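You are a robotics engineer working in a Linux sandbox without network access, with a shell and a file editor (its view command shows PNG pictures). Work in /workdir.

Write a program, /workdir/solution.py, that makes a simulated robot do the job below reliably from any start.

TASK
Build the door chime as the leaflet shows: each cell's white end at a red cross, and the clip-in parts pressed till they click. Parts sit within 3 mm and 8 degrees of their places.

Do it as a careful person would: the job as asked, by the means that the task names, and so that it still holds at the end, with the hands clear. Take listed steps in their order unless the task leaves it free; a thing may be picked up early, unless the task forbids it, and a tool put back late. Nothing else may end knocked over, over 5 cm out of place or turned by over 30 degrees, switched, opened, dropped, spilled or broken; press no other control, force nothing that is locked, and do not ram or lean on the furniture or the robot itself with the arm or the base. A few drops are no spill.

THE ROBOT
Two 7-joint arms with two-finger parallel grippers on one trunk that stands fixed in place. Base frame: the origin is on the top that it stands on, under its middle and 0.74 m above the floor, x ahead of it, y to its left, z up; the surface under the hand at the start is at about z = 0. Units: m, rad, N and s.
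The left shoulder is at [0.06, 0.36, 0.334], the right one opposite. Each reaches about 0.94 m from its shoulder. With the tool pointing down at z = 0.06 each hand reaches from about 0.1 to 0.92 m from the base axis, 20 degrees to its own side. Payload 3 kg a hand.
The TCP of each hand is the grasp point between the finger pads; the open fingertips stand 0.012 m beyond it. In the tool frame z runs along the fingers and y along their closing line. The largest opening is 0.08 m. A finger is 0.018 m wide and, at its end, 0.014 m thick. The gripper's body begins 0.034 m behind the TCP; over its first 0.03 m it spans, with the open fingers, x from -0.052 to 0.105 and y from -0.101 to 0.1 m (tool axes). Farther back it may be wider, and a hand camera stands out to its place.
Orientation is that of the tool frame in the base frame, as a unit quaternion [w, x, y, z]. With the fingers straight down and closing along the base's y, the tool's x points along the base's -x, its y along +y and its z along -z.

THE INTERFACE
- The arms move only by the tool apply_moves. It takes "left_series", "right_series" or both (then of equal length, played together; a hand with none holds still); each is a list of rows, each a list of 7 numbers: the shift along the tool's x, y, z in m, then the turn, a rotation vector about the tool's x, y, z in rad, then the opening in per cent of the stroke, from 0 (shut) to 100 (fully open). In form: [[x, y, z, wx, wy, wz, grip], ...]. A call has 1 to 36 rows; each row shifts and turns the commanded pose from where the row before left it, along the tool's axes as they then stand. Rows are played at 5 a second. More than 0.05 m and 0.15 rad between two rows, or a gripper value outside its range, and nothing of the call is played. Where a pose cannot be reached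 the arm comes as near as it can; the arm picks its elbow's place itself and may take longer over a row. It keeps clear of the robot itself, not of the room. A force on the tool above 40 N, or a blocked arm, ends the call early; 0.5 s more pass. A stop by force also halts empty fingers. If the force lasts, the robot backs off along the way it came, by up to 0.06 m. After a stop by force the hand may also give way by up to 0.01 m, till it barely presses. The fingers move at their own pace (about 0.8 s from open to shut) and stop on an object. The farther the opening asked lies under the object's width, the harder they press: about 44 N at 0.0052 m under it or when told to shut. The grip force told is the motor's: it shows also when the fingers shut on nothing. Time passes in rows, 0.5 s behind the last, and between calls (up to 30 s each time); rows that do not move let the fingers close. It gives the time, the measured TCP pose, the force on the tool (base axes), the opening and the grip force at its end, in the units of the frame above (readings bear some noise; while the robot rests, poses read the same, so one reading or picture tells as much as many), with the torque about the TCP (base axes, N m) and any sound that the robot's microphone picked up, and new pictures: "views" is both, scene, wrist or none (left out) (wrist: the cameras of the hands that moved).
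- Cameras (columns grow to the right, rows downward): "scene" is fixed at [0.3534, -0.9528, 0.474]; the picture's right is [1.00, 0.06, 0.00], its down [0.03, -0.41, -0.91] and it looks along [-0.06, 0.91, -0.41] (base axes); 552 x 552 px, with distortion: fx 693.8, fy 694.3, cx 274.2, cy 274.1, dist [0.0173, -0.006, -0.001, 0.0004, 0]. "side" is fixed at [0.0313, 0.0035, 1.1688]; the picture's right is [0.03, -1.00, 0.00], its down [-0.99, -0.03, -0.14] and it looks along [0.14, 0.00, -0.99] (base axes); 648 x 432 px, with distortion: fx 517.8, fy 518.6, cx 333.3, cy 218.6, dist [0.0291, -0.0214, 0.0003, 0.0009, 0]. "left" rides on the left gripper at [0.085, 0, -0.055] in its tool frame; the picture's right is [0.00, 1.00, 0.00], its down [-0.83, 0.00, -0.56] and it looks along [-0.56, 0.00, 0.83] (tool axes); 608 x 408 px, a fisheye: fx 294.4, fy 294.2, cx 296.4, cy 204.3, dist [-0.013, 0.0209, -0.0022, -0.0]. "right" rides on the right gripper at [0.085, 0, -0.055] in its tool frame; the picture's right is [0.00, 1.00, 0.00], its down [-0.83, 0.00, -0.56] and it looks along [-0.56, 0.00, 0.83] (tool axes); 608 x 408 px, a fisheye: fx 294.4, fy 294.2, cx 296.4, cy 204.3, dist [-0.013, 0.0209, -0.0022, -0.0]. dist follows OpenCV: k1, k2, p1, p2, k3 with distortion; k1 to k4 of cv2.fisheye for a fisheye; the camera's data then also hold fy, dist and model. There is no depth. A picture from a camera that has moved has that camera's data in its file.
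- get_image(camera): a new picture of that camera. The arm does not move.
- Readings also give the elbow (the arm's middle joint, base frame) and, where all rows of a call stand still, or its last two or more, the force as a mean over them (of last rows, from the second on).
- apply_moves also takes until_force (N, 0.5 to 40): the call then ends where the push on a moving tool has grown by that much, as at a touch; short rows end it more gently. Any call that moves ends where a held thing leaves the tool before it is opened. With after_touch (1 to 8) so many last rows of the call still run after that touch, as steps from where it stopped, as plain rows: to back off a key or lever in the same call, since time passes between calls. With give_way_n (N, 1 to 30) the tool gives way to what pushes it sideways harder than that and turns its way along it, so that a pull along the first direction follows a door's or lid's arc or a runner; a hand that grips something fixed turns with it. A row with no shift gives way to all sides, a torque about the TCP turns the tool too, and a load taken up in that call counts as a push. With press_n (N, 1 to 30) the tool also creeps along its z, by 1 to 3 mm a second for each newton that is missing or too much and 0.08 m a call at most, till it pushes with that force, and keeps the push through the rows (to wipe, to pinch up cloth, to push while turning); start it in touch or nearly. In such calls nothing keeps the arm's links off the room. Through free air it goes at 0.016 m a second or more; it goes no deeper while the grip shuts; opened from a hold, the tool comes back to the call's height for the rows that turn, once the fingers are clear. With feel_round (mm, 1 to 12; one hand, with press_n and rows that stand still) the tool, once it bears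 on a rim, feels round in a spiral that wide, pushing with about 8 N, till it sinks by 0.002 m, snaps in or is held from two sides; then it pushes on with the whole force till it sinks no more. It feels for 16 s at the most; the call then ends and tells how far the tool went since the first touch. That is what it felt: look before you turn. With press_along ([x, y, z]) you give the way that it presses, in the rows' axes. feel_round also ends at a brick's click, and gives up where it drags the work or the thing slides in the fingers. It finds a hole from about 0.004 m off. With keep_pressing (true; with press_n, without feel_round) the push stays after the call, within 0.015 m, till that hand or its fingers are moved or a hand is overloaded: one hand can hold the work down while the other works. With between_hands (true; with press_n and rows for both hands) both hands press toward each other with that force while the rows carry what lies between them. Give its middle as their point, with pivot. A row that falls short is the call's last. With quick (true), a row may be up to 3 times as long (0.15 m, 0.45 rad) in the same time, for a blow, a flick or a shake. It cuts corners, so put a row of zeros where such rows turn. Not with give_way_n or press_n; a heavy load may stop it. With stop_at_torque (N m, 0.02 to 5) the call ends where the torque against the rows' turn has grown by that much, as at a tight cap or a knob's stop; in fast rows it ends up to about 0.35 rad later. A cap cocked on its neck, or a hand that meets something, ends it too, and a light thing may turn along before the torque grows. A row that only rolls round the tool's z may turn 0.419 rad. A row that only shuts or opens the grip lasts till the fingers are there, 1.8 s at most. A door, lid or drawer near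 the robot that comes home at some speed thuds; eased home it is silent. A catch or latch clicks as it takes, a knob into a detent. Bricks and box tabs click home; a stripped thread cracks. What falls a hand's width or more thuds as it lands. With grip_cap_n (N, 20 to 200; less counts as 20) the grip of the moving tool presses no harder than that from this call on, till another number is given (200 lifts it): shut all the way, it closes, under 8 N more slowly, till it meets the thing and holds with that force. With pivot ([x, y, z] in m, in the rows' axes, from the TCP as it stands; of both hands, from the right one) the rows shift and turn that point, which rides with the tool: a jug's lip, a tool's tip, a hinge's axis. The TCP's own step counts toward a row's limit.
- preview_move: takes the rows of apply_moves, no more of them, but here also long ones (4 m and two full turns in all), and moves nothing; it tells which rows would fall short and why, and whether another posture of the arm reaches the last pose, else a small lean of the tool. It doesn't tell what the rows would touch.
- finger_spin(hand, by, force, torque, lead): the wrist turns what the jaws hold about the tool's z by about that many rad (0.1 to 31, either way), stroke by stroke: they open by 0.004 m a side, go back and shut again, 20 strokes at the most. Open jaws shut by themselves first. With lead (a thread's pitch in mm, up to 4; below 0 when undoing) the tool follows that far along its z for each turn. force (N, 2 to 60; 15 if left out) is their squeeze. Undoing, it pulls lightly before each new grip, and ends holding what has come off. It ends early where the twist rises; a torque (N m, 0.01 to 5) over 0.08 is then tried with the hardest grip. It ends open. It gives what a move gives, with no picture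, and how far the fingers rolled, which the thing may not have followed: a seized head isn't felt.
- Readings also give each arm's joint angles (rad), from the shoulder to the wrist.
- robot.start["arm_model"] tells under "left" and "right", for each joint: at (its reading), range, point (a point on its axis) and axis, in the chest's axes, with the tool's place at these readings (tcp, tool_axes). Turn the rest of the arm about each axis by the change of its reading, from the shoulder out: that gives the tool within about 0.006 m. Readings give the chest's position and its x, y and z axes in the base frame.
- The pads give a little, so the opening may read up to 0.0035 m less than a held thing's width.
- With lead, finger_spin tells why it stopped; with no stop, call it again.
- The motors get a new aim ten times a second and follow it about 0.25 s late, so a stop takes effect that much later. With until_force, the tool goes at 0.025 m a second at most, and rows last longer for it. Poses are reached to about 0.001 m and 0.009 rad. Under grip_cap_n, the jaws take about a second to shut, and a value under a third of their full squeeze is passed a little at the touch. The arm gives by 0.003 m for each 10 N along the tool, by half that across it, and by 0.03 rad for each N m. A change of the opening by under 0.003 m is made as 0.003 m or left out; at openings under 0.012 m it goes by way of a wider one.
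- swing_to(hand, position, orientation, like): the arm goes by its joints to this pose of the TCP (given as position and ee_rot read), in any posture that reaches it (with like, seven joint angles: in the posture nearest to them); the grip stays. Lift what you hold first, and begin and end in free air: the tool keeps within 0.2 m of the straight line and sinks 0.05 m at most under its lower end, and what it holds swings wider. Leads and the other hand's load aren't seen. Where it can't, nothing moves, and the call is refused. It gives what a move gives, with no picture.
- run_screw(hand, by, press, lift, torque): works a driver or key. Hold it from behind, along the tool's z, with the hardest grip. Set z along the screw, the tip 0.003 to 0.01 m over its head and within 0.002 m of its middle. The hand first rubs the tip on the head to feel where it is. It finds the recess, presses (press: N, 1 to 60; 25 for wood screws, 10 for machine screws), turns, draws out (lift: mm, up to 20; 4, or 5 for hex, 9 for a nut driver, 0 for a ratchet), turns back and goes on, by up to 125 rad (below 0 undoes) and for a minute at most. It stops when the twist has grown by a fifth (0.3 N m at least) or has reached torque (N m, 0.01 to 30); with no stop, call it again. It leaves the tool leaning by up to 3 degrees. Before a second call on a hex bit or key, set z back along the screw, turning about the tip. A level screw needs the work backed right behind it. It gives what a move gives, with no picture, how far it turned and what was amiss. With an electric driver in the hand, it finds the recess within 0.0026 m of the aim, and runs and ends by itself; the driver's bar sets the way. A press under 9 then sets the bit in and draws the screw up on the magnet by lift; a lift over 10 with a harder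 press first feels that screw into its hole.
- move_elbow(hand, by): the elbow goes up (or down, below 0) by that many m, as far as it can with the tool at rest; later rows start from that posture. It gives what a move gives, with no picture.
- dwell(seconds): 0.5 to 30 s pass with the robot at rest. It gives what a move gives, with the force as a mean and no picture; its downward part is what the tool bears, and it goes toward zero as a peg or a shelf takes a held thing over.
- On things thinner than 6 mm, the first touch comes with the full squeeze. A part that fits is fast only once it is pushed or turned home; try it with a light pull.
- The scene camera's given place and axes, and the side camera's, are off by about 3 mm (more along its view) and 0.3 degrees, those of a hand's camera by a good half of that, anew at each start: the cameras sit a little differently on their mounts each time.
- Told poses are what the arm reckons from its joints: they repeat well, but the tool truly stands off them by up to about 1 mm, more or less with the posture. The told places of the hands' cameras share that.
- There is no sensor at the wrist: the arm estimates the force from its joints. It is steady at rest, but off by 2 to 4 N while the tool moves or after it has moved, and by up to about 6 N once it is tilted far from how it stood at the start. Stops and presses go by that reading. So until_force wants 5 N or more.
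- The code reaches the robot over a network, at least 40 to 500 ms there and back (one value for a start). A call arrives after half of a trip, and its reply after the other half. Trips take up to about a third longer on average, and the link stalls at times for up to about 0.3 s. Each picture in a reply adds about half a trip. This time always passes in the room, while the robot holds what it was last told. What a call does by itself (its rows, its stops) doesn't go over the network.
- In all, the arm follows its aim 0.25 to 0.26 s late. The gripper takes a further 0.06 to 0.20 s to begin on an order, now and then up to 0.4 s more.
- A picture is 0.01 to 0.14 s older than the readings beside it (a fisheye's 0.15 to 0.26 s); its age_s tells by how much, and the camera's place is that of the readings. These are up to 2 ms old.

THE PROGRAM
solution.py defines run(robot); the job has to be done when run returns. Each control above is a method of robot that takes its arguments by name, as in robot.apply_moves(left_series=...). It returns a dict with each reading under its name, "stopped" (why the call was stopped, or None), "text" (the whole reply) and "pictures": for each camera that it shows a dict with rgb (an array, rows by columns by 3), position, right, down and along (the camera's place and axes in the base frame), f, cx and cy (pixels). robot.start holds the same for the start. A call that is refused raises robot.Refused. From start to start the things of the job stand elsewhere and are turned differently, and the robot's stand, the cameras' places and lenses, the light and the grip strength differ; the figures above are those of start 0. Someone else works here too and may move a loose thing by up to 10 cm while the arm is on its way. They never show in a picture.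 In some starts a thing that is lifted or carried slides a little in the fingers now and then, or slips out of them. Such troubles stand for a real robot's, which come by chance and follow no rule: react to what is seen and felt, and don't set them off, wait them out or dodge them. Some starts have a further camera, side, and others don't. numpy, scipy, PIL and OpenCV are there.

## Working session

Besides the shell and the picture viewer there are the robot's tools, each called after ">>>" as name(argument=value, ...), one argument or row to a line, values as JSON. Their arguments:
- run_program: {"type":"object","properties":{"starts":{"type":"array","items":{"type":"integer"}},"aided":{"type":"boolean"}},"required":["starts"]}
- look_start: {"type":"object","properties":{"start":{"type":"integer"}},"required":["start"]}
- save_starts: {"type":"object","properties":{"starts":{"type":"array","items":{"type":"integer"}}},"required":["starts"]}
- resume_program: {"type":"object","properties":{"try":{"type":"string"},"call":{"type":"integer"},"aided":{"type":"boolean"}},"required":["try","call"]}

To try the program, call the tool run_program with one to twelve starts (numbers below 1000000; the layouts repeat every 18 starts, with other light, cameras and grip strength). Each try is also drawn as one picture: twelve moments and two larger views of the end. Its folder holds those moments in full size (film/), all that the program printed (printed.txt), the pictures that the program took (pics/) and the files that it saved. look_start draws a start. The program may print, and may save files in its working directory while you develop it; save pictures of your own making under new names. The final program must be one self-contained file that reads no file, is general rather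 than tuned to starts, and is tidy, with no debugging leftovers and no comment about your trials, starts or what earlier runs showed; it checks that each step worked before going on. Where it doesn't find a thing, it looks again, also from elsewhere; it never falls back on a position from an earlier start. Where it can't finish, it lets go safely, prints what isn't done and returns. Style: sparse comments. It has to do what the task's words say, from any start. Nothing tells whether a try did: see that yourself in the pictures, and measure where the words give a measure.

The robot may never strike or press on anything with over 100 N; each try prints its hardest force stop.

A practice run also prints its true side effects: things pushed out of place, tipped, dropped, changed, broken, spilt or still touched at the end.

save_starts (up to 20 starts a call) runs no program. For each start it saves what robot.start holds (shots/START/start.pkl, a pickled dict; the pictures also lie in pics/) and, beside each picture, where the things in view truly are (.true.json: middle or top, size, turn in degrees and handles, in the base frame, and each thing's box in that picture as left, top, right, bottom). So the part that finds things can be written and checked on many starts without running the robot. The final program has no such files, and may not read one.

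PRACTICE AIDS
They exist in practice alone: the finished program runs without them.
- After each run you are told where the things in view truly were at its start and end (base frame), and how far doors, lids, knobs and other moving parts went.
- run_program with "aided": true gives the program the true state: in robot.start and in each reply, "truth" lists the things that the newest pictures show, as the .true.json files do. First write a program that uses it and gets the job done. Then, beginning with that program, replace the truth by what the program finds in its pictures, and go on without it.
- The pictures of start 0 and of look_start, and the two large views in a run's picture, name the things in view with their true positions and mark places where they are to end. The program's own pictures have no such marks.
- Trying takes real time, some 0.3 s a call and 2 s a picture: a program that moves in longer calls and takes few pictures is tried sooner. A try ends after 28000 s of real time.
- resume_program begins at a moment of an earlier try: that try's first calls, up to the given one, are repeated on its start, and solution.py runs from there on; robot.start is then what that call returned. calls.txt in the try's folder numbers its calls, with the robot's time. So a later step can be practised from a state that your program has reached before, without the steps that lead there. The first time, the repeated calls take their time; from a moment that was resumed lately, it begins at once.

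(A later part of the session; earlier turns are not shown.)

```bash
cd /workdir && for s in 8 2 11 9; do echo == $s; W=130 ./lg.sh runs/021_start$s/log.txt | grep  "push\|hold\|PRINT\|heard\|limit\|bar down\|!"; done
```

```text
== 8
 121.3 PRINT the terminal block is not where it was; trying again
 176.7 hold [-0.2 -0.8 -0.0 mm | -0.0 -0.0 -0.1 deg] 0.932
 188.9 hold [-0.0 -0.1 0.0 mm | -0.0 0.0 0.0 deg] 0.872   [v024] r
 193.4    touch r16 heard: snap | F [-1.1, -1.8, -4.4] z 27.9 w 13.0
 193.4 push 15 [0.8 0.3 0.1 mm | -0.1 0.1 -0.1 deg] True
 243.5 hold [0.5 -0.9 -0.0 mm | -0.0 0.0 0.1 deg] 0.853
 259.0 hold [-0.1 0.0 0.0 mm | 0.0 -0.0 -0.0 deg] 0.86   [v032] r
 263.8    touch r18 heard: snap | F [1.4, -3.1, 2.1] z 31.7 w 20.0
 263.8 push 15 [0.7 -1.2 -0.1 mm | 0.2 -0.1 0.1 deg] True
 329.1 hold [-0.3 0.2 -0.0 mm | 0.0 -0.0 -0.4 deg] 0.816
 333.1 hold [0.9 0.1 -0.0 mm | 0.0 0.0 0.3 deg] 0.901   [v040] l
 337.9 push 15 [-0.4 0.3 4.0 mm | 0.1 -0.1 -0.1 deg] False
 345.5 push 15 [0.0 -0.1 1.3 mm | 0.0 0.2 -0.1 deg] False
 347.8    touch r8 heard: snap | F [-0.9, 0.9, 3.2] z 53.4 w 0.0
 347.8 push 26 [-0.2 0.6 0.1 mm | 0.2 -0.3 -0.1 deg] True
== 2
 160.0 hold [-0.9 0.1 0.0 mm | 0.0 -0.0 0.0 deg] 1
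 167.7 hold [-0.0 -0.0 0.0 mm | 0.0 0.0 -0.0 deg] 1   [v021] r
 172.5 push 15 [0.6 0.0 1.2 mm | 0.2 -0.2 -0.1 deg] False
 174.3    stop: stopped in row 5 (right hand): the force on the tool passed its limit at 40 N (the readings are from after the sto
 174.3 push 26 [-0.7 0.6 -0.2 mm | -0.1 -0.0 0.4 deg] True
 249.6 hold [-0.8 0.1 0.0 mm | -0.0 -0.0 0.0 deg] 0.933
 256.6 hold [-0.0 0.1 0.0 mm | 0.0 -0.0 -0.0 deg] 1   [v029] r
 262.4 push 15 [-0.3 -0.2 1.2 mm | -0.1 0.4 0.0 deg] False
 264.6 push 26 [-0.1 -0.3 1.4 mm | -0.3 -0.2 -0.1 deg] False
 267.2    touch r9 heard: snap | F [-0.2, -0.1, -3.2] z 28.8 w 15.7
 267.2 push 37 [-0.6 -0.3 -0.1 mm | 0.2 -0.3 0.0 deg] True
 305.9 bar down [0.7 -0.3 6.4 mm | 0.1 -0.1 -0.1 deg]
 313.9 push 15 [1.3 -0.3 -0.2 mm | -0.0 -0.2 0.1 deg] False
 322.1 push 15 [1.0 -0.2 -0.1 mm | -0.0 0.2 -0.0 deg] False
== 11
 157.8 hold [-1.1 0.4 -0.0 mm | 0.0 -0.0 -0.0 deg] 0.901
 163.4 hold [-0.6 -0.1 0.0 mm | 0.0 0.0 -0.2 deg] 0.469   [v021] r
 168.9 push 15 [0.4 0.1 1.1 mm | -0.1 0.4 0.3 deg] False
 171.2    touch r7 heard: snap | F [-1.1, -0.8, -0.9] z 30.5 w 21.6
 171.2 push 26 [0.1 0.3 -0.7 mm | -0.3 -0.2 0.1 deg] True
 249.0 hold [-0.2 0.4 -0.0 mm | 0.0 -0.0 -0.0 deg] 0.959
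 255.7 hold [-0.0 -0.0 -0.0 mm | -0.0 0.0 -0.0 deg] 0.948   [v029] r
 261.0 push 15 [0.1 -0.2 1.5 mm | 0.2 0.1 0.1 deg] False
 263.4    touch r8 heard: snap | F [-2.3, 2.2, -4.0] z 31.0 w 21.6
 263.4 push 26 [-0.3 0.3 -0.5 mm | -0.1 -0.2 0.2 deg] True
 315.2 hold [-0.6 0.4 -0.0 mm | 0.0 -0.0 0.0 deg] 0.894
 323.1 hold [-0.0 -0.0 0.0 mm | 0.0 0.0 0.0 deg] 0.854   [v038] r
 328.1 push 15 [0.6 -0.1 3.1 mm | 0.2 0.2 -0.1 deg] False
 336.6 push 15 [0.7 0.1 1.2 mm | 0.2 -0.1 0.1 deg] False
 338.9    touch r8 heard: snap | F [-2.4, 0.0, 6.2] z 41.3 w 0.0
 338.9 push 26 [-0.4 -0.5 0.0 mm | 0.1 0.3 0.1 deg] True
== 9
 198.1 hold [0.6 0.8 -0.0 mm | 0.0 0.0 0.1 deg] 0.825
 205.6 hold [0.0 0.0 -0.0 mm | 0.0 -0.0 -0.1 deg] 0.892   [v023] r
 211.2 push 15 [-0.4 0.6 1.6 mm | 0.1 0.2 0.3 deg] False
 213.4    touch r8 heard: snap | F [-0.7, -1.3, 4.5] z 33.0 w 20.1
 213.4 push 26 [0.1 -0.2 0.2 mm | 0.1 0.1 -0.2 deg] True
 254.7 hold [-0.2 -0.2 -0.0 mm | -0.0 0.0 0.1 deg] 0.834
 261.6 hold [0.8 -0.0 0.0 mm | 0.0 -0.0 -0.1 deg] 0.894   [v029] l
 266.4 push 15 [0.1 -0.3 3.9 mm | 0.1 -0.2 -0.2 deg] False
 273.5 push 15 [-0.2 0.3 1.2 mm | -0.2 0.0 -0.2 deg] False
 275.9    touch r8 heard: snap | F [-0.7, -0.3, 2.5] z 53.3 w 0.0
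 275.9 push 26 [-0.4 0.2 0.0 mm | 0.2 -0.1 -0.2 deg] True
 322.3 hold [-0.8 0.0 0.0 mm | -0.0 -0.0 0.0 deg] 0.577
 329.4 hold [-0.6 -0.2 -0.0 mm | 0.0 -0.0 -0.0 deg] 0.615   [v038] l
 335.7 push 15 [0.5 -0.4 1.1 mm | -0.1 0.1 0.0 deg] False
 338.1 push 26 [-0.3 0.2 1.0 mm | 0.0 -0.2 -0.2 deg] False
 340.9    touch r11 heard: snap | F [0.3, 0.4, 3.8] z 27.9 w 15.5
 340.9 push 37 [-0.2 0.1 -0.1 mm | -0.1 -0.1 -0.2 deg] True
```

```bash
cd /workdir && for f in runs/01[2-9]*/log.txt runs/02*/log.txt; do awk -v f=$f '/ move /{on=($3=="cell" && $NF=="True"); if(on) printf "\n%s %s: ", substr(f,6,11), $4} on&&/ push | down |plate|hold|insert|seat/{ $1=""; printf "%s;", $0}' $f; done | sed -e 's/ mm | [^]]*deg\]/]/g' | cut -c1-420; echo; grep -h "left the tool" runs/*/log.txt | cut -c1-50,140-220
```

```text
012_start0/ right:  hold [0.1 0.4 -0.4] 0.879; plate [-0.3 -0.0 0.1] 0.894; push 15 [0.5 0.2 -0.1] False; push 24 [-0.4 0.2 -0.4] False; push 33 [0.6 0.3 -0.3] False; plate [-0.2 0.2 -0.2] 0.883; push 15 [1.0 0.5 -0.4] False; push 24 [-0.4 -0.4 -0.1] False; push 33 [0.2 -0.3 -0.5] False; plate [0.1 0.1 0.5] 0.894;
012_start0/ left: 
012_start0/ left:  hold [0.9 0.5 -4.0] 0.348; hold [-0.9 0.4 -7.6] 0.649; hold [2.7 0.7 -1.0] 0.263; hold [-0.2 0.8 4.0] 0.216; hold [2.7 -0.1 -0.5] 0.615; hold [2.5 -0.1 -0.3] 0.64; hold [2.5 -0.1 -0.2] 0.636; hold [2.4 -0.1 -0.1] 0.622; hold [-2.1 -1.4 -0.6] 0.598; hold [-2.1 -1.4 -0.6] 0.6; hold [-2.4 -1.4 -0.3] 0.576; hold [-1.0 -0.5 9.3] 0.202; hold [-1.0 1.5 2.8] 0.717;
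012_start0/ left: 
017_start36 right:  hold [-0.4 0.3 0.0] 0.722; hold [-0.2 0.0 -0.0] 0.913; plate [-1.0 -0.4 -0.9] 0.857; push 15 [0.4 -0.0 -0.3] False;
017_start36 right:  hold [-0.1 0.3 0.0] 0.703; hold [-0.1 -0.0 -0.0] 0.874; plate [0.3 0.3 -0.7] 0.788; push 15 [0.6 0.1 -0.3] False;
017_start37 left:  hold [-1.3 0.6 -0.0] 0.665; hold [0.0 0.0 -0.0] 1; plate [0.3 0.1 -0.2] 0.843; push 15 [0.2 -0.0 -0.4] False;
017_start37 left:  hold [-0.5 0.5 0.0] 0.661; hold [-0.0 -0.0 0.0] 0.936; plate [0.7 0.7 -0.2] 0.814; push 15 [-0.1 -0.5 -0.1] False;
017_start38 right:  hold [-0.8 0.4 -0.0] 0.624; hold [0.9 -0.2 0.0] 0.871; plate [0.7 -0.2 -0.2] 0.815; push 15 [0.4 0.4 1.6] False; push 26 [-0.1 -0.3 -0.0] False;
017_start38 right:  hold [-1.3 0.4 -0.0] 0.666; hold [0.6 -0.1 0.0] 0.931; plate [-0.1 0.2 0.1] 0.803; push 15 [-0.1 0.2 8.5] False; hold [-0.5 0.0 -0.0] 0.913; plate [0.6 -0.5 -0.1] 0.753; push 15 [0.4 0.9 8.4] False; hold [0.2 -0.0 -0.0] 0.911; plate [-0.0 0.4 -0.3] 0.759; push 15 [-0.1 0.2 0.0] False;
017_start39 right:  hold [-1.4 0.5 -0.0] 0.706; hold [0.3 -0.0 -0.0] 0.781; plate [1.1 -0.3 -0.1] 0.86; push 15 [0.1 0.2 -0.6] False;
017_start39 right:  hold [-1.1 0.5 -0.0] 0.648; hold [0.4 -0.0 0.0] 0.899; plate [-0.2 -0.3 -0.3] 0.87; push 15 [0.7 0.5 -0.1] False;
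021_start3/ right:  hold [-0.1 -0.3 0.0] 0.735; hold [0.1 0.0 -0.0] 0.829; plate [0.3 0.3 -1.2] 0.909; push 15 [0.5 -0.4 8.8] False; hold [-0.4 0.0 0.0] 0.933; plate [-0.6 0.1 -1.3] 0.856; push 15 [0.3 0.6 0.1] False;
021_start3/ right:  hold [0.5 -0.3 0.0] 0.738; hold [0.3 -0.0 0.0] 0.769; plate [-0.4 -0.6 -0.3] 0.918; push 15 [0.7 0.5 8.1] False; hold [-0.5 0.0 -0.0] 0.951; plate [-0.3 0.1 0.3] 0.875; push 15 [0.1 -0.0 -0.3] False;
021_start5/ left:  hold [0.2 0.0 0.0] 0.645; hold [0.1 -0.0 0.0] 0.886; plate [-0.2 1.1 0.6] 0.858; push 15 [0.4 -0.5 0.6] False;
021_start5/ left:  hold [0.6 0.2 0.0] 0.688; hold [0.1 -0.0 0.0] 0.96; plate [0.8 -0.6 -0.1] 0.894; push 15 [0.3 -0.4 7.2] False; hold [-0.4 0.1 -0.0] 0.819; plate [0.1 0.0 -0.1] 0.83; push 15 [-0.1 -0.4 8.0] False; hold [0.2 -0.0 0.0] 0.787; plate [-0.1 0.2 0.2] 0.84; push 15 [0.3 -0.5 0.0] False;

 761.0    stop: stopped in row 4 (right hand): the-1.6, -1.3, 0.9] z 66.2 w 0.0
 761.0 PRINT the right arm stopped: stopped in row; trying again
1242.5    stop: stopped in row 3 (left hand): the .6, 1.1, -1.1] z 64.5 w 0.0
1242.5 PRINT the left arm stopped: stopped in row trying again
1273.5    stop: stopped in row 4 (right hand): the-0.5, 0.6, 0.1] z 64.9 w 0.0
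1273.5     ! travel raised the right arm stopped: e measured one
1273.5 PRINT the right arm stopped: stopped in row; trying again
1828.5    stop: stopped in row 1 (left hand): the 7, 0.4, 2.6] z 56.9 w 0.0
1828.5 PRINT the left arm stopped: stopped in row trying again
 151.3    stop: stopped (right hand): the held thi1, -1.5] z 283.2 w 0.0
 151.3     ! swing_clear raised the right arm stopasured one
 151.3     ! travel raised the right arm stopped: d one
 151.3 PRINT the right arm stopped: stopped (rightagain
 344.9    stop: stopped in row 3 (right hand): the-0.9, -1.7, -2.9] z 73.6 w 0.0
 344.9 PRINT the right arm stopped: stopped in row; trying again
 573.5    stop: stopped in row 10 (right hand): th[-0.9, -0.6, -0.9] z 83.6 w 0.0
 573.5     ! travel raised the right arm stopped: he measured one
 573.5 PRINT the right arm stopped: stopped in rowe; trying again
 187.9    stop: stopped in row 6 (right hand): the-2.0, -1.7, 0.4] z 60.9 w 0.0
 247.0    stop: stopped in row 3 (right hand): the-1.0, -0.9, 1.5] z 68.3 w 20.0
 247.0 PRINT the right arm stopped: stopped in row; trying again
 142.6    stop: stopped in row 13 (right hand): th[1.0, 0.4, 1.4] z 69.7 w 0.0
 142.6     ! travel raised the right arm stopped: he measured one
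 142.6 PRINT the right arm stopped: stopped in rowe; trying again
 159.2    stop: stopped in row 15 (right hand): th[0.5, 0.0, -0.3] z 69.3 w 0.0
 159.2     ! travel raised the right arm stopped: he measured one
 159.2 PRINT the right arm stopped: stopped in rowe; trying again
 289.4    stop: stopped in row 3 (right hand): the1.0, -0.2, 1.0] z 85.8 w 0.0
 289.4 PRINT the right arm stopped: stopped in row; trying again
```

```bash
cd /workdir && cat src/g_grips.py src/i_plan.py; sed -n 1,140p src/f_move.py
```

```text
# ---------------------------------------------------------------- ways to hold a part

AXES = [sign * axis for axis in np.eye(3) for sign in (1, -1)]
PAD = np.stack(np.meshgrid(np.linspace(-8, 8, 7), 0, np.linspace(-4, 11.5, 11)), -1).reshape(-1, 3) * MM
SKEWS = sorted(itertools.product((0, 20, -20, -28, 35, -35, 44, 52), (0, 15, -15, 30, -30, 37, -37), (0, 9, -9, 18, -18)),
               key=lambda skew: np.abs(skew) @ (0.3, 1, 2.5))


def squared(kind, pose, across):
    """What becomes of the tool's pose in a part's frame when the pads shut and turn the part square to themselves."""
    squaring = Rotation.align_vectors([across], [pose[:3, 1]])[0].as_matrix()
    offset = squaring @ (pose[:3, 3] - kind.centre)
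    return frame(kind.centre + offset - across * (offset @ across), squaring @ pose[:3, :3])


class Grip:
    """A pose of the tool in a part's frame, the part's axis between the pads, its width there, and how far to open for it."""

    def __init__(self, kind, pose, across, opening):
        self.pose, self.across, self.shut = pose, across, squared(kind, pose, across)
        self.width, self.opening = 2 * kind.body @ np.abs(across), min(opening, 0.08)


def up_axis(pose):
    return max(AXES, key=lambda axis: pose[2, :3] @ axis)


def tool_axes(closing, back):
    return np.c_[np.cross(back, closing), closing, -back]


def best_hold(kind, across, axes, ups, play):
    """The grip with these tool axes that has the most pad on the part and keeps the hand off the table under each up axis."""
    half, slant = kind.body @ np.abs(across), across @ axes[:, 1]
    width = 2 * half / slant + 0.018 * abs(across @ axes[:, 0]) + 0.008 * abs(across @ axes[:, 2])
    steps = np.stack(np.meshgrid(np.arange(-14, 15, 1.5), 0, np.arange(-30, 5)), -1).reshape(-1, 3) * MM @ axes.T
    steps -= np.outer((steps + 0.008 * axes[:, 2]) @ across / slant, axes[:, 1])
    hand = hand_boxes(min(width + play, 0.08))
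    for up in ups:
        steps = steps[(kind.centre + steps) @ up + hand.lowest(axes.T @ up).min() > (kind.shape.corners @ up).min() + 1.8 * MM]
    pads = steps[:, None] + PAD @ axes.T
    faces = np.array([pads + ((side * half - pads @ across) / slant)[..., None] * axes[:, 1] for side in (1, -1)])
    overlap = np.all(np.abs(faces) <= kind.body + 1e-6, (0, 3)).mean(1)
    own = Boxes.around(kind.shape.bounds)
    for index in np.argsort(4 * np.linalg.norm(steps, axis=1) - overlap):
        if overlap[index] < 0.2 or width > 0.074:
            break
        pose = frame(kind.centre + steps[index], axes)
        if hand_boxes(width + 6 * MM).carried(pose[None]).gaps(own).min() > 1.4 * MM:
            return Grip(kind, pose, across, width + play)
    return None


@functools.cache
def turning_grips(kind, up, new_up):
    """Grips that pick a part up with one axis up and put it down with another; the tool leans between the two."""
    up, new_up = np.array(up), np.array(new_up)
    grips = [best_hold(kind, across, tool_axes(across, np.cos(lean) * up + np.sin(lean) * new_up), (up, new_up), 0.012)
             for lean in np.radians([35, 55, 45]) for across in AXES if abs(up @ new_up) + abs(across @ up) + abs(across @ new_up) < 0.5]
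    return [grip for grip in grips if grip]


@functools.cache
def shifting_grips(kind, up, skew):
    """Grips that only move a part; skew: the tool's lean, and how far it is turned and tipped against the part's sides."""
    up, (lean, turn, tip) = np.array(up), np.radians(skew)
    grips = [best_hold(kind, across, rot(turn * up) @ rot(tip * np.cross(across, up)) @ rot(lean * across) @ tool_axes(across, up), (up,), 0.009)
             for across in AXES if abs(across @ up) < 0.5]
    return [grip for grip in grips if grip]


def table_grips(kind, up, new_up):
    if up @ new_up < 0.5:
        return turning_grips(kind, tuple(up), tuple(new_up))
    return (grip for skew in SKEWS for grip in shifting_grips(kind, tuple(up), skew))


@functools.cache
def turns_needed(kind, up, limit=2):
    """How many quarter turns stand a part up; 9 if there is no way."""
    if up[2] > 0.5:
        return 0
    if limit == 0 or not any(rest @ twin[:3, :3] @ up > 0.5 for rest in kind.rests for twin in kind.twins):
        return 9
    return min([1 + turns_needed(kind, tuple(axis), limit - 1) for axis in AXES if turning_grips(kind, up, tuple(axis))] + [9])


def edge_grips(kind, up):
    """Grips on the long edges of a bar that lies flat, near one end, with the fingertips down on the table."""
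    return [Grip(kind, frame(kind.centre + (FINGERTIP - 2.3 * MM) * up, tool_axes(across, up)) @ frame(aside * EX), across, 0.04)
            for aside in (0.062, kind.body[0] - 0.012) for across in (EZ, -EZ)]


@functools.cache
def seat_grips(kind):
    """Grips from straight above for putting a part in. A bar is taken so that the camera sees its near end."""
    across, width = np.eye(3)[kind.seat_axis], 2 * kind.body[kind.seat_axis]
    asides = (0, 3 * MM, -3 * MM) if kind is MOUNT else (kind.body[0] - 0.075,) if kind in BARS else (0,)
    return [Grip(kind, frame(kind.seat_height * EZ, tool_axes(sign * across, EZ)) @ frame(aside * EX), sign * across, width + 0.012)
            for aside in asides for sign in (1, -1)]


# ---------------------------------------------------------------- planning a part's way to its place

RISE = 0.05
YAWS = np.arange(0, 360, 30) * DEG


class Move:
    """One pick and one put: the arm, its grip, and the part's pose afterwards (seat: that pose on the plate)."""

    def __init__(self, arm, grip, pose, seat=None):
        self.arm, self.grip, self.pose, self.seat = arm, grip, pose, seat


class Planner:
    """Finds moves for a part. shunned: (arm, tool pose) pairs that are not to be used; easy: in easy postures only."""

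    def __init__(self, bench, part, shunned=(), easy=False):
        self.bench, self.part, self.kind, self.shunned, self.easy = bench, part, part.kind, shunned, easy
        self.rooms = {arm: bench.room(arm, part, planning=True) for arm in bench.arms}
        self.reached, self.planned, self.last_moves = {}, {}, []
        self.spots = bench.spots(self.rooms[bench.arms[0]], part.centre)

    def reaches(self, arm, tool, opening, margin=1.5 * MM, easy=True):
        room, hand = self.rooms[arm], hand_boxes(opening)
        key = (arm.side, tool.round(4).tobytes(), opening)
        if hand.carried(tool[None]).gaps(room.detail).min() < margin:
            return False
        if any(arm is other and np.dot(gap(tool, pose), (1, 0.05)) < 0.01 for other, pose in self.shunned):
            return False
        if key not in self.reached:
            self.reached[key] = (len(self.reached) < (400 if self.easy else 1500) and len(entries(room, tool, RISE, hand, easy=easy and self.easy)) > 0
                                 and (way_out(tool)[2] == 1 or self.bench.allows(arm, tool)))
        return self.reached[key]

    def seatings(self, place):
        """The ways to hold the part in its seat; where the hand has no room for that, it goes in a little tipped."""
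        plate = self.bench.plate
        for tips in ((0,), (6, -6, 9, -9)):
            moves = [Move(arm, grip, plate @ seat, seat) for tip in tips for grip in seat_grips(self.kind)
                     for arm in self.bench.arms_for(plate[:3, 3])
                     for seat in [place @ twin @ frame(axes=rot(tip * DEG * EX)) for twin in self.kind.twins]
                     if self.reaches(arm, shifted(plate @ seat @ grip.pose, self.kind.let_go * EZ), grip.width + 4 * MM, 0.5 * MM, False)]
            if moves:
                break
        return moves

    def first_move(self, pose, spare):
        """spare: how many moves may come before the seating."""
        key = (pose.round(4).tobytes(), spare)
        if key not in self.planned:
            last = (move for move in self.last_moves if pose[2, 2] > 0.95 and self.reaches(move.arm, pose @ move.grip.pose, move.grip.opening))
            ups = [up for up in sorted(AXES, key=lambda up: turns_needed(self.kind, tuple(up))) if turns_needed(self.kind, tuple(up)) < spare]
            staged = (move for up in ups for move in self.stagings(pose, up) if self.first_move(move.pose, spare - 1))
            self.planned[key] = next(itertools.chain(last, staged), None)
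        return self.planned[key]

    def stagings(self, pose, new_up):
        """Moves to a free spot on the table that leave the part with that axis up."""
        picks = ((arm, grip) for grip in table_grips(self.kind, up_axis(pose), new_up) for arm in self.bench.arms_for(pose[:3, 3])
                 if self.reaches(arm, pose @ grip.pose, grip.opening))
        for arm, grip in itertools.islice(picks, 3):
            for target in self.puts(arm, pose @ grip.pose, grip.shut, grip.opening, new_up):
                yield Move(arm, grip, target)

    def puts(self, arm, tool, hold, opening, up):
        """Poses on the table at which the arm can put the part down; hold: the tool's pose in the part's frame."""
        for spot in sorted(self.spots, key=lambda spot: arm.strain(spot) > 0.25):
            for target in sorted([self.kind.resting(up, yaw, spot) for yaw in YAWS], key=lambda target: gap(tool, target @ hold)[1]):
                if self.reaches(arm, target @ hold, opening, 8 * MM):
                    yield target

    def toward(self, place):
        """The first of the fewest moves that stand the part up and bring it to that place on the plate, or None."""
        self.last_moves = self.seatings(place)
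        least = turns_needed(self.kind, tuple(up_axis(self.part.pose)))
        spares = range(least, min(least + 3, 5)) if self.last_moves else ()
        return next(filter(None, (self.first_move(self.part.pose, spare) for spare in spares)), None)

    def aside(self):
        """A move that only takes the part out of the way, or None."""
        return next(self.stagings(self.part.pose, up_axis(self.part.pose)), None)


# ---------------------------------------------------------------- moving an arm

BERTH = 0.028
HOME = np.array([0, -0.45, 0, -2.35, 0, 1.9, 0])


class Trouble(Exception):
    """A step did not go as planned."""


def line(start, end, step=0.015, turn=0.07, extra_roll=0.0, bulge=(0, 0, 0), ease=False):
    """Poses from start (left out) to end; the roll about the tool's z may go the long way round."""
    *_, z, w = Rotation.from_matrix(start[:3, :3].T @ end[:3, :3]).as_quat(canonical=True)
    roll = 2 * np.arctan2(z, w) + extra_roll
    lean = Rotation.from_matrix(start[:3, :3].T @ end[:3, :3] @ rot(-roll * EZ)).as_rotvec()
    shift = end[:3, 3] - start[:3, 3]
    length = max((np.linalg.norm(shift) + 4 * np.linalg.norm(bulge)) / step, np.hypot(np.linalg.norm(lean), roll) / turn)
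    count = int(length * (1.6 if ease else 1)) + 1
    shares = np.arange(1, count + 1) / count
    if ease:
        shares = (1 - np.cos(np.pi * shares)) / 2
    poses = np.tile(np.eye(4), (count, 1, 1))
    poses[:, :3, :3] = start[:3, :3] @ rot(np.outer(shares, lean)) @ rot(np.outer(shares, roll * EZ))
    poses[:, :3, 3] = start[:3, 3] + np.outer(shares, shift) + np.outer(4 * shares * (1 - shares), bulge)
    return poses


def trace(room, starts, poses, hand, jump=0.3):
    """Follows the poses from each posture, as the robot's controller does; tells how many poses each one gets through."""
    chain, angles, path = room.chain, starts, []
    for pose in poses:
        angles = chain.follow(angles, pose)
        path.append(angles)
    path = np.stack(path, 1)
    slack = np.minimum(room.slack, chain.slack(starts) - 0.01)[:, None]
    least = np.minimum(0, room.arm_gaps(starts, hand) - MM)[:, None].repeat(len(poses), 1)
    fine = (chain.slack(path) > slack) & (np.abs(np.diff(path, axis=1, prepend=starts[:, None])).max(2) < jump)
    fine = np.logical_and.accumulate(fine, 1)
    if fine.any():
        fine[fine] = np.all(room.arm_gaps(path[fine], hand) > least[fine], 1)
    return path, np.logical_and.accumulate(fine, 1).sum(1)


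def way_clear(room, start, way, length, boxes):
    """Poses along that way, as far as the boxes touch nothing and end no more hemmed in than they began."""
    poses = line(start, shifted(start, length * way))
    first, *gaps = room.tool_gaps(np.concatenate([start[None], poses]), boxes)
    gaps = np.array(gaps[:np.argmin(np.r_[gaps, -1] > min(0, first - MM))])
    return poses[:np.max(np.flatnonzero(gaps > min(0.025, first - MM)), initial=-1) + 1]


def entries(room, goal, rise, hand, near=HOME, easy=False, every=3):
    """Postures in the open from which the arm can go to the rise above the goal, and straight down to it.

    easy: only such as are neither twisted nor close to the robot itself, and only if there are several."""
    chain = room.chain
    angles = chain.postures(goal)
    angles = angles[(chain.slack(angles) > room.slack + 0.04) & ~(easy & (twist(angles) > 0))]
    if not len(angles) or (easy and hand.carried(goal[None]).gaps(TRUNK).min() < BERTH + 5 * MM):
        return []
    hover = shifted(goal, rise * EZ)
    upward = line(goal, hover)
    if room.tool_gaps(upward, hand).min() <= 0:
        return []
    poses = np.concatenate([upward, way_clear(room, hover, way_out(hover), 0.09, hand)])
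    gaps = room.arm_gaps(angles, hand)
    costs = (np.abs(angles - near) + np.abs(angles - HOME) * [1, 0, 2, 0, 1, 0, 0.3]).sum(1)
    costs -= 8 * np.minimum(chain.slack(angles), 0.3) + 80 * np.minimum(gaps, (0.04, 0.06)).sum(1)
    roomy = np.all(gaps > (6 * MM, BERTH), 1) & (twist(angles) <= 0)
    for chosen in [roomy, ~roomy & (gaps.min(1) > 0)][:2 - easy]:
        starts = angles[chosen][np.argsort(costs[chosen])[::every]]
        if len(starts):
            paths, counts = trace(room, starts, poses, hand, 0.15)
            enough = max(len(upward), counts.max() - 2)
            ends = [path[count - 1] for path, count in zip(paths, counts) if count >= enough and not (easy and twist(path[count - 1]) > 0)]
            if len(ends) > easy:
                return ends
    return []


def joint_route(room, start, goals, hand, load, random, direct=True):
    """Postures to swing through, found by growing trees from both ends."""
    chain, goals = room.chain, goals[::len(goals) // 6 + 1]
    ends = np.array([start, goals[0]])
    gaps = np.r_[room.tool_gaps(chain.links(ends)[:, 7], load).min(), room.arm_gaps(ends, hand).min(0)]
    margin, *least = np.min([(0.03, 0.01, BERTH + 0.01), 0.8 * gaps, gaps - 2 * MM], 0)

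    def free(first, second):
        path = np.linspace(first, second, int(np.abs(second - first).max() / 0.05) + 2)
        return np.all(room.arm_gaps(path, hand) > least) and room.tool_gaps(chain.links(path)[:, 7], load).min() > margin

    for goal in goals[:3 * direct]:
        if free(start, goal):
            return [goal]
    trees = [[[start]], [[goal] for goal in goals]]
    for attempt in range(1000):
        side = attempt % 2
        branch = trees[side][int(random.random() ** 2 * len(trees[side]))]
        aim = np.where(random.random(7) < 0.5, HOME, trees[1 - side][0][0]) + random.normal(0, 0.4, 7)
        share = random.uniform(0, 0.7, 7) * (1 if attempt < 60 else random.uniform(0.1, 1))
        via = np.clip(branch[-1] + share * (aim - branch[-1]), chain.low + 0.1, chain.high - 0.1)
        if not free(branch[-1], via):
            continue
        trees[side].append(branch + [via])
        for other in sorted(trees[1 - side], key=lambda other: np.abs(other[-1] - via).max())[:2]:
            if free(via, other[-1]):
                route = branch + [via] + other[::-1]
                return (route[::-1] if side else route)[1:]
    return None


class Arm:
    """One arm: its readings, its camera, and moves that keep clear of a room."""

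    def __init__(self, robot, side):
        self.robot, self.side = robot, side
        self.chain = Chain(side, robot.start["arm_model"][side])
        self.mount = CAMERA
        self.parking = np.array([0.9 if side == "left" else -0.9, -0.45, 0, -2.2, 0, 1.75, 0])
        self.opening, self.held, self.clicked = 0.08, None, False
        self.random = np.random.default_rng(0)
        self.take(robot.start)

    def take(self, reply):
        def reading(name):
            return np.array(reply[f"{self.side}_{name}"], float)
        self.pose = frame(reading("position"), Rotation.from_quat(np.roll(reading("ee_rot"), -1)).as_matrix())
        self.angles, self.width = self.chain.angles(reading("joint angles")), float(reading("width"))
        heard = str(reply.get("heard"))
        self.clicked = (self.clicked or "snap" in heard or "click" in heard) and "pop" not in heard
        return reply

    def parked(self):
        return gap(self.pose, self.chain.links(self.parking)[7])[0] < 0.03

    def strain(self, places):
        return np.abs(np.linalg.norm(places[..., :2] - self.chain.base[:2, 3], axis=-1) - 0.43)
```

```bash
cd /workdir && sed -n 140,280p src/f_move.py
```

```text
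    def boxes(self):
        """The hand, and the hand with what it holds."""
        hand = hand_boxes(max(self.width, self.opening))
        return hand, hand + Boxes.around(self.held.kind.shape.bounds, self.held.in_hand) if self.held else hand

    def series(self, poses):
        """The rows that take the tool through the poses."""
        grip = float(np.clip(self.opening / 0.08, 0, 1)) * 100
        steps = [step_between(np.eye(4), inverse(last) @ pose) for last, pose in zip([self.pose, *poses], poses)]
        return [[*step.round(6).tolist(), grip] for step in steps]

    def play(self, poses, look=False, **options):
        """Takes the tool through the poses, and stops where the robot stops it; look: with a picture at the end."""
        rows = self.series(list(poses) + look * [poses[-1]])
        for first in range(0, len(rows), 36):
            views = "wrist" if look and first + 36 >= len(rows) else "none"
            try:
                reply = self.take(self.robot.apply_moves(**{f"{self.side}_series": rows[first:first + 36]}, views=views, **options))
            except self.robot.Refused as refusal:
                raise Trouble(f"the {self.side} arm cannot make that move: {refusal}") from None
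            if reply["stopped"]:
                break
        return reply

    def glide(self, poses, look=False, **options):
        reply = self.play(poses, look, **options)
        if reply["stopped"]:
            raise Trouble(f"the {self.side} arm stopped: {reply['stopped']}")
        return self.view(reply) if look else None

    def view(self, reply):
        return View(reply["pictures"][self.side], self.pose, self.width, self.mount)

    def rise(self, height, opening=None, look=False):
        """Goes straight up, after the fingers have gone to that opening."""
        poses = list(line(self.pose, shifted(self.pose, height * EZ), 0.03, ease=True))
        if opening is not None:
            self.opening, poses = opening, [self.pose] + poses
        return self.glide(poses, look)

    def leave(self, opening):
        """Opens the fingers and draws them back along themselves."""
        self.opening = opening
        self.glide([self.pose, *line(self.pose, self.pose @ frame(-0.09 * EZ), 0.03, ease=True)])

    def draw_back(self):
        """Goes up and then toward the shoulder, away from whatever stands at the back of the table."""
        high = shifted(self.pose, max(0.36 - self.pose[2, 3], 0) * EZ)
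        inward = (self.chain.base[:3, 3] - high[:3, 3]) * [1, 1, 0]
        back = shifted(high, inward * np.clip((0.46 - high[0, 3]) / inward[0], 0, 1))
        self.glide([*line(self.pose, high, 0.03), *line(high, back, 0.04)])

    def swing(self, angles, stride=0.9):
        for posture in np.linspace(self.angles, angles, int(np.abs(angles - self.angles).max() / stride) + 2)[1:]:
            tool = self.chain.links(posture)[7]
            try:
                reply = self.take(self.robot.swing_to(
                    hand=self.side, position=tool[:3, 3].tolist(), like=self.chain.readings(posture),
                    orientation=np.roll(Rotation.from_matrix(tool[:3, :3]).as_quat(), 1).tolist()))
            except self.robot.Refused as refusal:
                note('   refused', self.side, self.angles.round(2).tolist(), posture.round(2).tolist(), refusal)
                return stride > 0.3 and self.swing(angles, stride / 2)
            if reply["stopped"]:
                raise Trouble(f"the {self.side} arm stopped: {reply['stopped']}")
        return True

    def preview(self, poses):
        """What the robot itself says about going through the poses."""
        try:
            return self.robot.preview_move(**{f"{self.side}_series": self.series(poses)})["text"]
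        except self.robot.Refused as refusal:
            return str(refusal)

    def straight_way(self, room, hover, goal):
        """Poses that lead to the hover without a change of posture, and leave the way down to the goal open."""
        hand, load = self.boxes()
        margin = min(0.015, 0.8 * room.tool_gaps(np.array([self.pose, hover]), load).min())
        outward = unit(((self.pose[:3, 3] + hover[:3, 3]) / 2 - self.chain.base[:3, 3]) * [1, 1, 0])
        for step, up, out in ((0.045, 0, 0), (0.02, 0, 0), (0.045, 0.04, 0), (0.045, 0.1, 0.04), (0.045, 0.05, 0.12)):
            for extra_roll in (0, 2 * np.pi, -2 * np.pi):
                poses = line(self.pose, hover, step, 3.1 * step, extra_roll, up * EZ + out * outward, ease=True)
                if len(poses) > 68 or room.tool_gaps(poses, load).min() <= margin:
                    continue
                whole = np.concatenate([poses, line(hover, goal)])
                (path,), (count,) = trace(room, self.angles[None], whole, hand)
                if count < len(whole) or (twist(path).max() > 0.2 and gap(self.pose, hover)[0] > 0.11):
                    continue
                poses = poses[::-2][::-1]
                near_base = min(way_out(pose)[2] for pose in whole) < 1 or room.arm_gaps(path, hand)[:, 1].min() < BERTH
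                if not near_base or "fall short" not in self.preview([*poses, goal]):
                    return poses
                note('   preview', self.preview([*poses, goal]))
        return None

    def back_off(self, room, length, way=EZ):
        """Goes that way as far as there is room, up to the length."""
        hand, load = self.boxes()
        poses = way_clear(room, self.pose, way, length, load)
        count = trace(room, self.angles[None], poses, hand)[1][0] if len(poses) > 1 else 0
        if count > 1:
            self.glide(line(self.pose, poses[count - 1], 0.03, ease=True))

    def swing_clear(self, room, goals):
        """Gets the tool into the open and swings to one of the postures; where the robot refuses that, by another route."""
        for level in (0.19, 0.3, 0.4, 0.4) if goals else ():
            if way_out(self.pose)[2] < 1:
                self.back_off(room, 0.1, way_out(self.pose))
            self.back_off(room, np.clip(level - self.pose[2, 3], 0, 0.15))
            route = joint_route(room, self.angles, goals, *self.boxes(), self.random, direct=level < 0.4)
            if route and all(self.swing(posture) for posture in route):
                return
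        raise Trouble(f"no way for the {self.side} arm")

    def travel(self, room, goal, rise=0.0):
        """Goes to a pose the rise above the goal, in a posture from which the goal can be reached; gives the view there."""
        hover = shifted(goal, rise * EZ)
        for attempt in range(4):
            way = self.straight_way(room, hover, goal)
            if way is None:
                postures = entries(room, goal, rise, self.boxes()[0], self.angles, every=1)
                self.swing_clear(room, postures[attempt * len(postures) // 4:])
                way = self.straight_way(room, hover, goal)
            if way is not None:
                view = self.glide(way, look=True, quick=True)
                if np.dot(gap(self.pose, hover), (1, 0.2)) < 0.012:
                    return view
        raise Trouble(f"no way for the {self.side} arm")

    def lower(self, goal, force=7.0, slowly=0.0):
        """Goes over the goal and down to it, the last stretch slowly, unless it meets something."""
        height = self.pose[2, 3] - goal[2, 3]
        over, low = (shifted(goal, min(rest, height) * EZ) for rest in (max(height - 0.01, slowly), slowly))
        stretches = [(self.pose, over, 0.005), (over, low, 0.005), (low, goal, 0.0017)]
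        poses = [pose for start, end, step in stretches if max(gap(start, end)) > 1e-5 for pose in line(start, end, step, 0.03)]
        reply = self.play(poses or [goal], until_force=force)
        if self.held and "left the tool" in str(reply["stopped"]):
            raise Trouble(f"the {self.held.kind.name} has slipped out of the fingers")
```

```bash
cd /workdir && ls v | head -50; ls start0/pics; python - <<'EOF'
import cv2,glob
im=cv2.imread('start0/pics/000_side.png'); print(im.shape)
EOF
python - <<'EOF'
from dev import *
import glob
best=[]
for f in glob.glob('runs/021_start[1347]/v0*.pkl')+glob.glob('runs/017_start3[69]/v0[0-6]*.pkl'):
    v=loadv(f)
    L=v.d['leaflet']
    if L is None: continue
    slope = L @ frame(axes=rot(np.arctan2(265, 145) * EX))
    P=apply(slope,np.array([[x,y,0] for x in (-.19,0,.19) for y in (0.01,.15,.29)]))
    px=v.project(P); ok=v.covers(px)
    area=cv2.contourArea(cv2.convexHull(px[ok].astype(np.float32))) if ok.sum()>3 else 0
    best.append((ok.sum(),area,f))
best.sort(reverse=True); print(best[:5])
ims=[]
for _,_,f in best[:2]:
    v=loadv(f); L=v.d['leaflet']; slope = L @ frame(axes=rot(np.arctan2(265, 145) * EX))
    X,Y=np.meshgrid(np.linspace(-.22,.22,880),np.linspace(.31,-.01,640)); P=apply(slope,np.stack([X,Y,0*X],-1))
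    ims.append(v.sample(v.project(P)))
save('v/a.png',np.hstack(ims))
EOF
```

```text
a.png
b.png
bars.png
chart.png
f.png
h.png
l0.png
l1.png
l2.png
l3.png
l3s.png
p0.png
p1.png
p2.png
side0.png
side1.png
side2.png
000_left.json
000_left.png
000_right.json
000_right.png
000_scene.json
000_scene.png
000_side.json
000_side.png
(432, 648, 3)
[(np.int64(9), 8821.926066126209, 'runs/017_start39/v015.pkl'), (np.int64(9), 7824.731213090243, 'runs/017_start36/v024.pkl'), (np.int64(9), 4054.042003944749, 'runs/017_start39/v045.pkl'), (np.int64(8), 9937.93025354133, 'runs/017_start39/v052.pkl'), (np.int64(8), 2131.493884864496, 'runs/017_start39/v039.pkl')]
```

View /workdir/v/a.png

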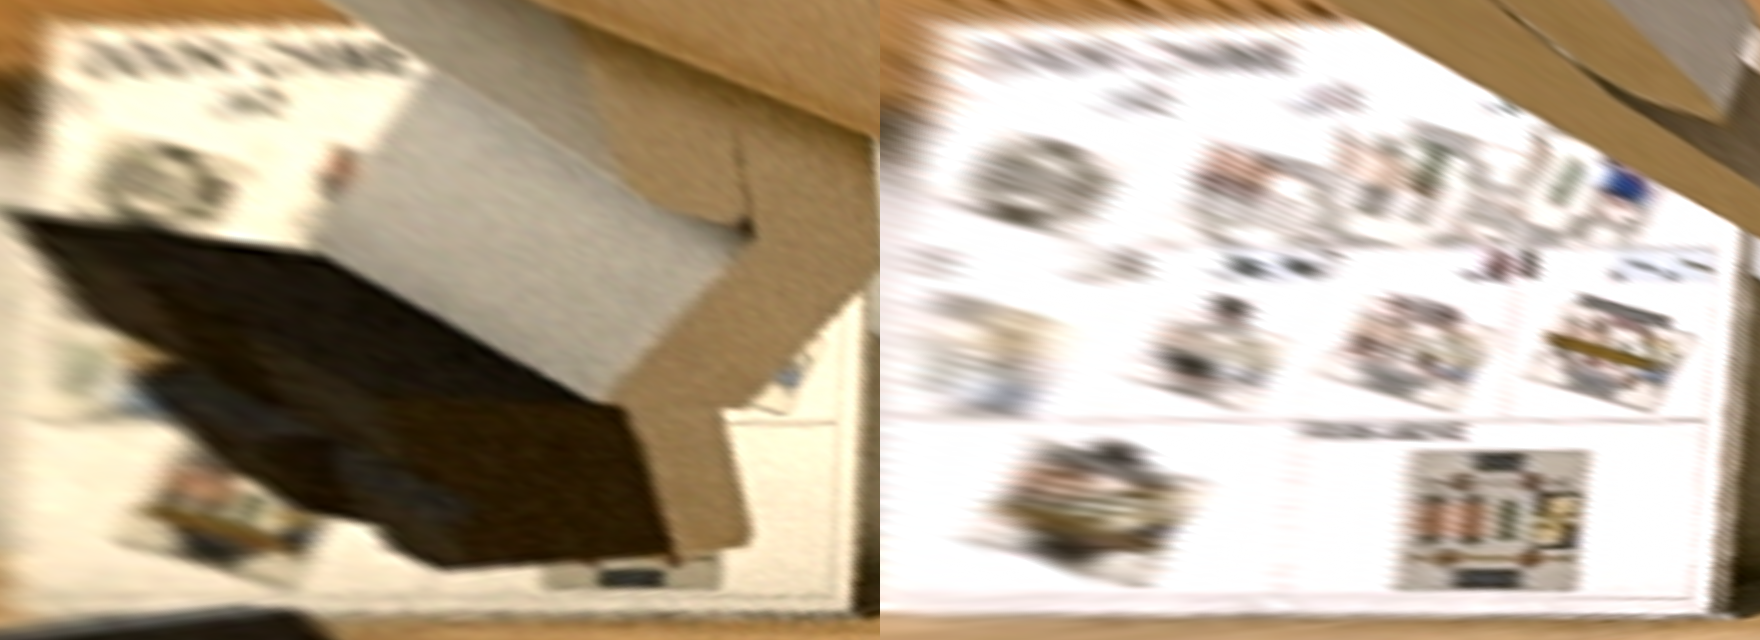

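View /workdir/v/l0.png

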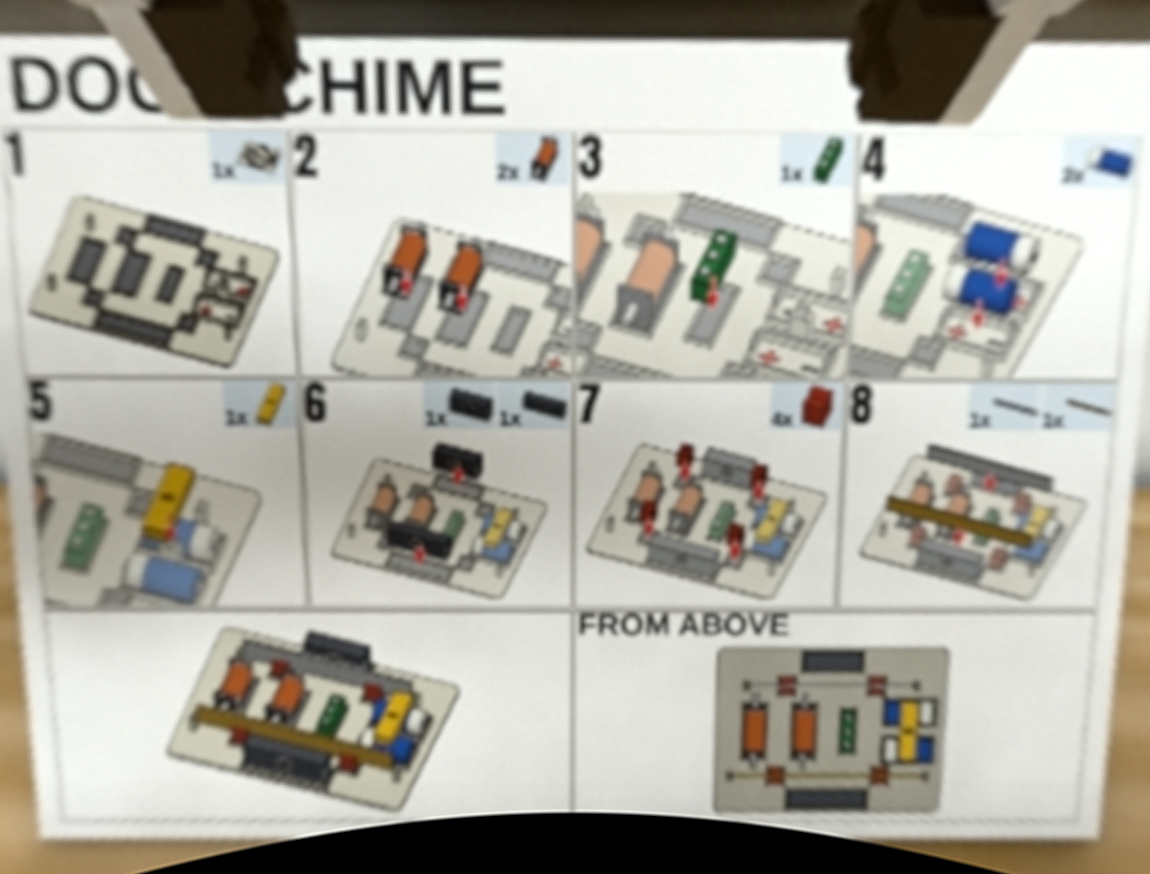

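```bash
cd /workdir && export OMP_NUM_THREADS=1 && cat > fb.py <<'EOF'
from dev import *
import time
CASES=[('4',[42,43,45],SHORT_BAR,(541,304,2),-91,90),('1',[16,17,18],LONG_BAR,(450,506,19),-90,0),('1',[21,22,24],SHORT_BAR,(477,500,17),-83,90),
('7',[17,18,19],LONG_BAR,(490,465,13),-91,0),('7',[23,24,25],SHORT_BAR,(345,-69,25),-90,0),('10',[16,17,18],LONG_BAR,(350,256,24),-90,6),('10',[21,22,23],SHORT_BAR,(415,250,12),-110,88),
('16',[38,69,70],LONG_BAR,(414,253,17),-88,90),('16',[38,69,70],SHORT_BAR,(450,255,19),-90,0),('10',[16,17,18],SHORT_BAR,(400,255,19),-90,0)]
def scene(v,kind):
    d=v.d; L=[(PLATE,d['plate'])]+[(KINDS[n].shape,d['plate']@s) for n,s in d['seated']]+[(KINDS[n].shape,p) for n,p in d['loose'] if n!=kind.name]+[(LEAFLET,d['leaflet'])]
    return L
def strip(views, kind, chart, yaws, scene, allowed=True, half=1):
    glints, shown = gather(views, [view.image @ GLINTS[kind] for view in views], chart.points, scene)
    flank = half + 2 + 3 * chart.cell / MM
    def edge(glint, known):
        beside = np.maximum(*(chart.over(glint, about(0.5), about(1, flank * side)) for side in (1, -1)))
        ridge = np.tanh(np.maximum(chart.over(glint, about(0.5), about(half)) - beside, 0) / (20 if half<2 else 50)) - 0.25
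        return chart.over(ridge * (chart.over(known, about(1), about(flank + 1)) > 0.99), about(kind.body[0] / MM), about(0.5)) / 0.75
    score, pose = chart.search([averaged(glints, shown), shown.any(0) & allowed], edge, yaws)
    return pose, score
if __name__=='__main__':
  for s,ns,kind,c,yaw,tilt in CASES:
    c=np.array(c)*MM
    for n in ns:
        v=loadv(f'runs/021_start{s}/v{n:03d}.pkl'); sc=scene(v,kind)
        chart=Chart(frame((c[0]+.02,c[1]-.02,0.02)),0.22,MM); out=[]
        t=time.process_time()
        for half in (1,6,12):
            p,q=strip([v],kind,chart,np.arange(0,180,1.5),sc,half=half)
            out.append('%2d: %.2f %s %4.0f'%(half,q,((p[:2,3]-c[:2])/MM).round().astype(int),(np.degrees(np.arctan2(p[1,0],p[0,0]))-yaw+90)%180-90))
        print(s,n,kind.name[:5],tilt,' | '.join(out),round(time.process_time()-t,1),flush=True)
EOF
python fb.py
```

```text
4 42 short 90  1: 0.39 [-200 -216]   85 |  6: 0.18 [-181 -224]   86 | 12: 0.53 [-4 -8]    1 3.2
4 43 short 90  1: 0.17 [-262 -142]   70 |  6: 0.13 [-258 -147]   72 | 12: 0.61 [  0 -15]    1 3.0
4 45 short 90  1: 0.08 [70 99]    4 |  6: 0.06 [-152   77]   86 | 12: 0.67 [  0 -10]    1 3.0
1 16 long  0  1: 0.98 [0 1]    0 |  6: 0.15 [ 5 -1]    0 | 12: 0.14 [  71 -241]   -2 3.2
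1 17 long  0  1: 0.97 [0 5]    0 |  6: 0.15 [  5 -10]    0 | 12: 0.16 [  68 -244]   -4 3.1
1 18 long  0  1: 0.99 [ 0 -2]    0 |  6: 0.10 [ 4 -3]    0 | 12: 0.15 [162  16]   -3 3.2
1 21 short 90  1: 0.16 [-147 -280]    5 |  6: 0.16 [-156 -269]    2 | 12: 0.77 [-1 -1]    0 3.1
1 22 short 90  1: 0.14 [-266 -134]   60 |  6: 0.11 [-262 -141]   62 | 12: 0.78 [ 0 -3]    0 3.1
1 24 short 90  1: 0.07 [-217  -57]  -22 |  6: 0.09 [-205  -19]  -28 | 12: 0.81 [-1  0]    0 3.3
7 17 long  0  1: 0.95 [0 1]    1 |  6: 0.46 [4 1]    1 | 12: 0.15 [ 208 -265]   -6 2.8
7 18 long  0  1: 0.90 [1 3]   -0 |  6: 0.45 [ 4 -4]    1 | 12: 0.28 [-31 158]  -89 2.9
7 19 long  0  1: 0.97 [0 0]    1 |  6: 0.42 [ 5 -1]   -0 | 12: 0.11 [103 -46]   -2 2.8
7 23 short 0  1: 0.48 [-1  2]    0 |  6: 0.13 [  70 -256]  -50 | 12: 0.25 [ 105 -279]  -18 3.1
7 24 short 0  1: 0.26 [-86 -61]    0 |  6: 0.04 [ 90 192]  -88 | 12: 0.08 [ 69 191]  -88 2.9
7 25 short 0  1: 0.41 [ -1 -19]    0 |  6: 0.04 [ 161 -248]   -3 | 12: 0.07 [56 88]  -90 3.3
10 16 long  6  1: 0.99 [ 3 -3]    0 |  6: 0.61 [ 4 -1]    0 | 12: 0.29 [4 1]   -3 3.2
10 17 long  6  1: 0.87 [3 4]    0 |  6: 0.66 [3 0]    0 | 12: 0.31 [3 2]   -3 2.9
10 18 long  6  1: 0.99 [ 1 -5]    0 |  6: 0.39 [ 4 -5]   -2 | 12: 0.16 [-159 -151]  -60 2.9
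10 21 short 88  1: 0.27 [-207 -207]  -79 |  6: 0.09 [-264 -131]   88 | 12: 0.68 [-3 -7]    0 2.8
10 22 short 88  1: 0.10 [-266 -134]   88 |  6: 0.11 [-261 -139]   89 | 12: 0.62 [ -4 -15]   -1 2.8
10 23 short 88  1: 0.32 [-59  -3]   20 |  6: 0.07 [-219  114]   44 | 12: 0.78 [-3 -9]    0 2.2
16 38 long  90  1: 0.32 [  1 201]   -4 |  6: 0.06 [-207 -197]  -14 | 12: 0.90 [-1  0]   -0 2.2
16 69 long  90  1: 0.38 [-184  206]   -5 |  6: 0.07 [ -45 -269]   14 | 12: 0.76 [-3  1]   -0 2.3
16 70 long  90  1: 0.43 [45 25]   -2 |  6: 0.07 [  58 -219]   -4 | 12: 0.81 [0 0]   -0 2.6
16 38 short 0  1: 0.94 [4 2]    0 |  6: 0.22 [-214 -214]   86 | 12: 0.23 [-211 -222]   87 2.7
16 69 short 0  1: 0.81 [ 9 -7]    0 |  6: 0.11 [10  2]   -2 | 12: 0.16 [-189 -161]  -90 2.8
16 70 short 0  1: 0.98 [4 7]    0 |  6: 0.01 [-217   97]   30 | 12: 0.13 [-189   73]   26 2.8
10 16 short 0  1: 0.95 [4 4]    0 |  6: 0.29 [-216 -212]   86 | 12: 0.28 [-216 -218]   86 3.2
10 17 short 0  1: 0.84 [6 5]    0 |  6: 0.05 [  9 -25]    0 | 12: 0.06 [-238  -27]  -57 3.0
10 18 short 0  1: 0.98 [3 6]    0 |  6: 0.03 [-233  -34]  -27 | 12: 0.08 [-241  -28]  -56 2.9
```

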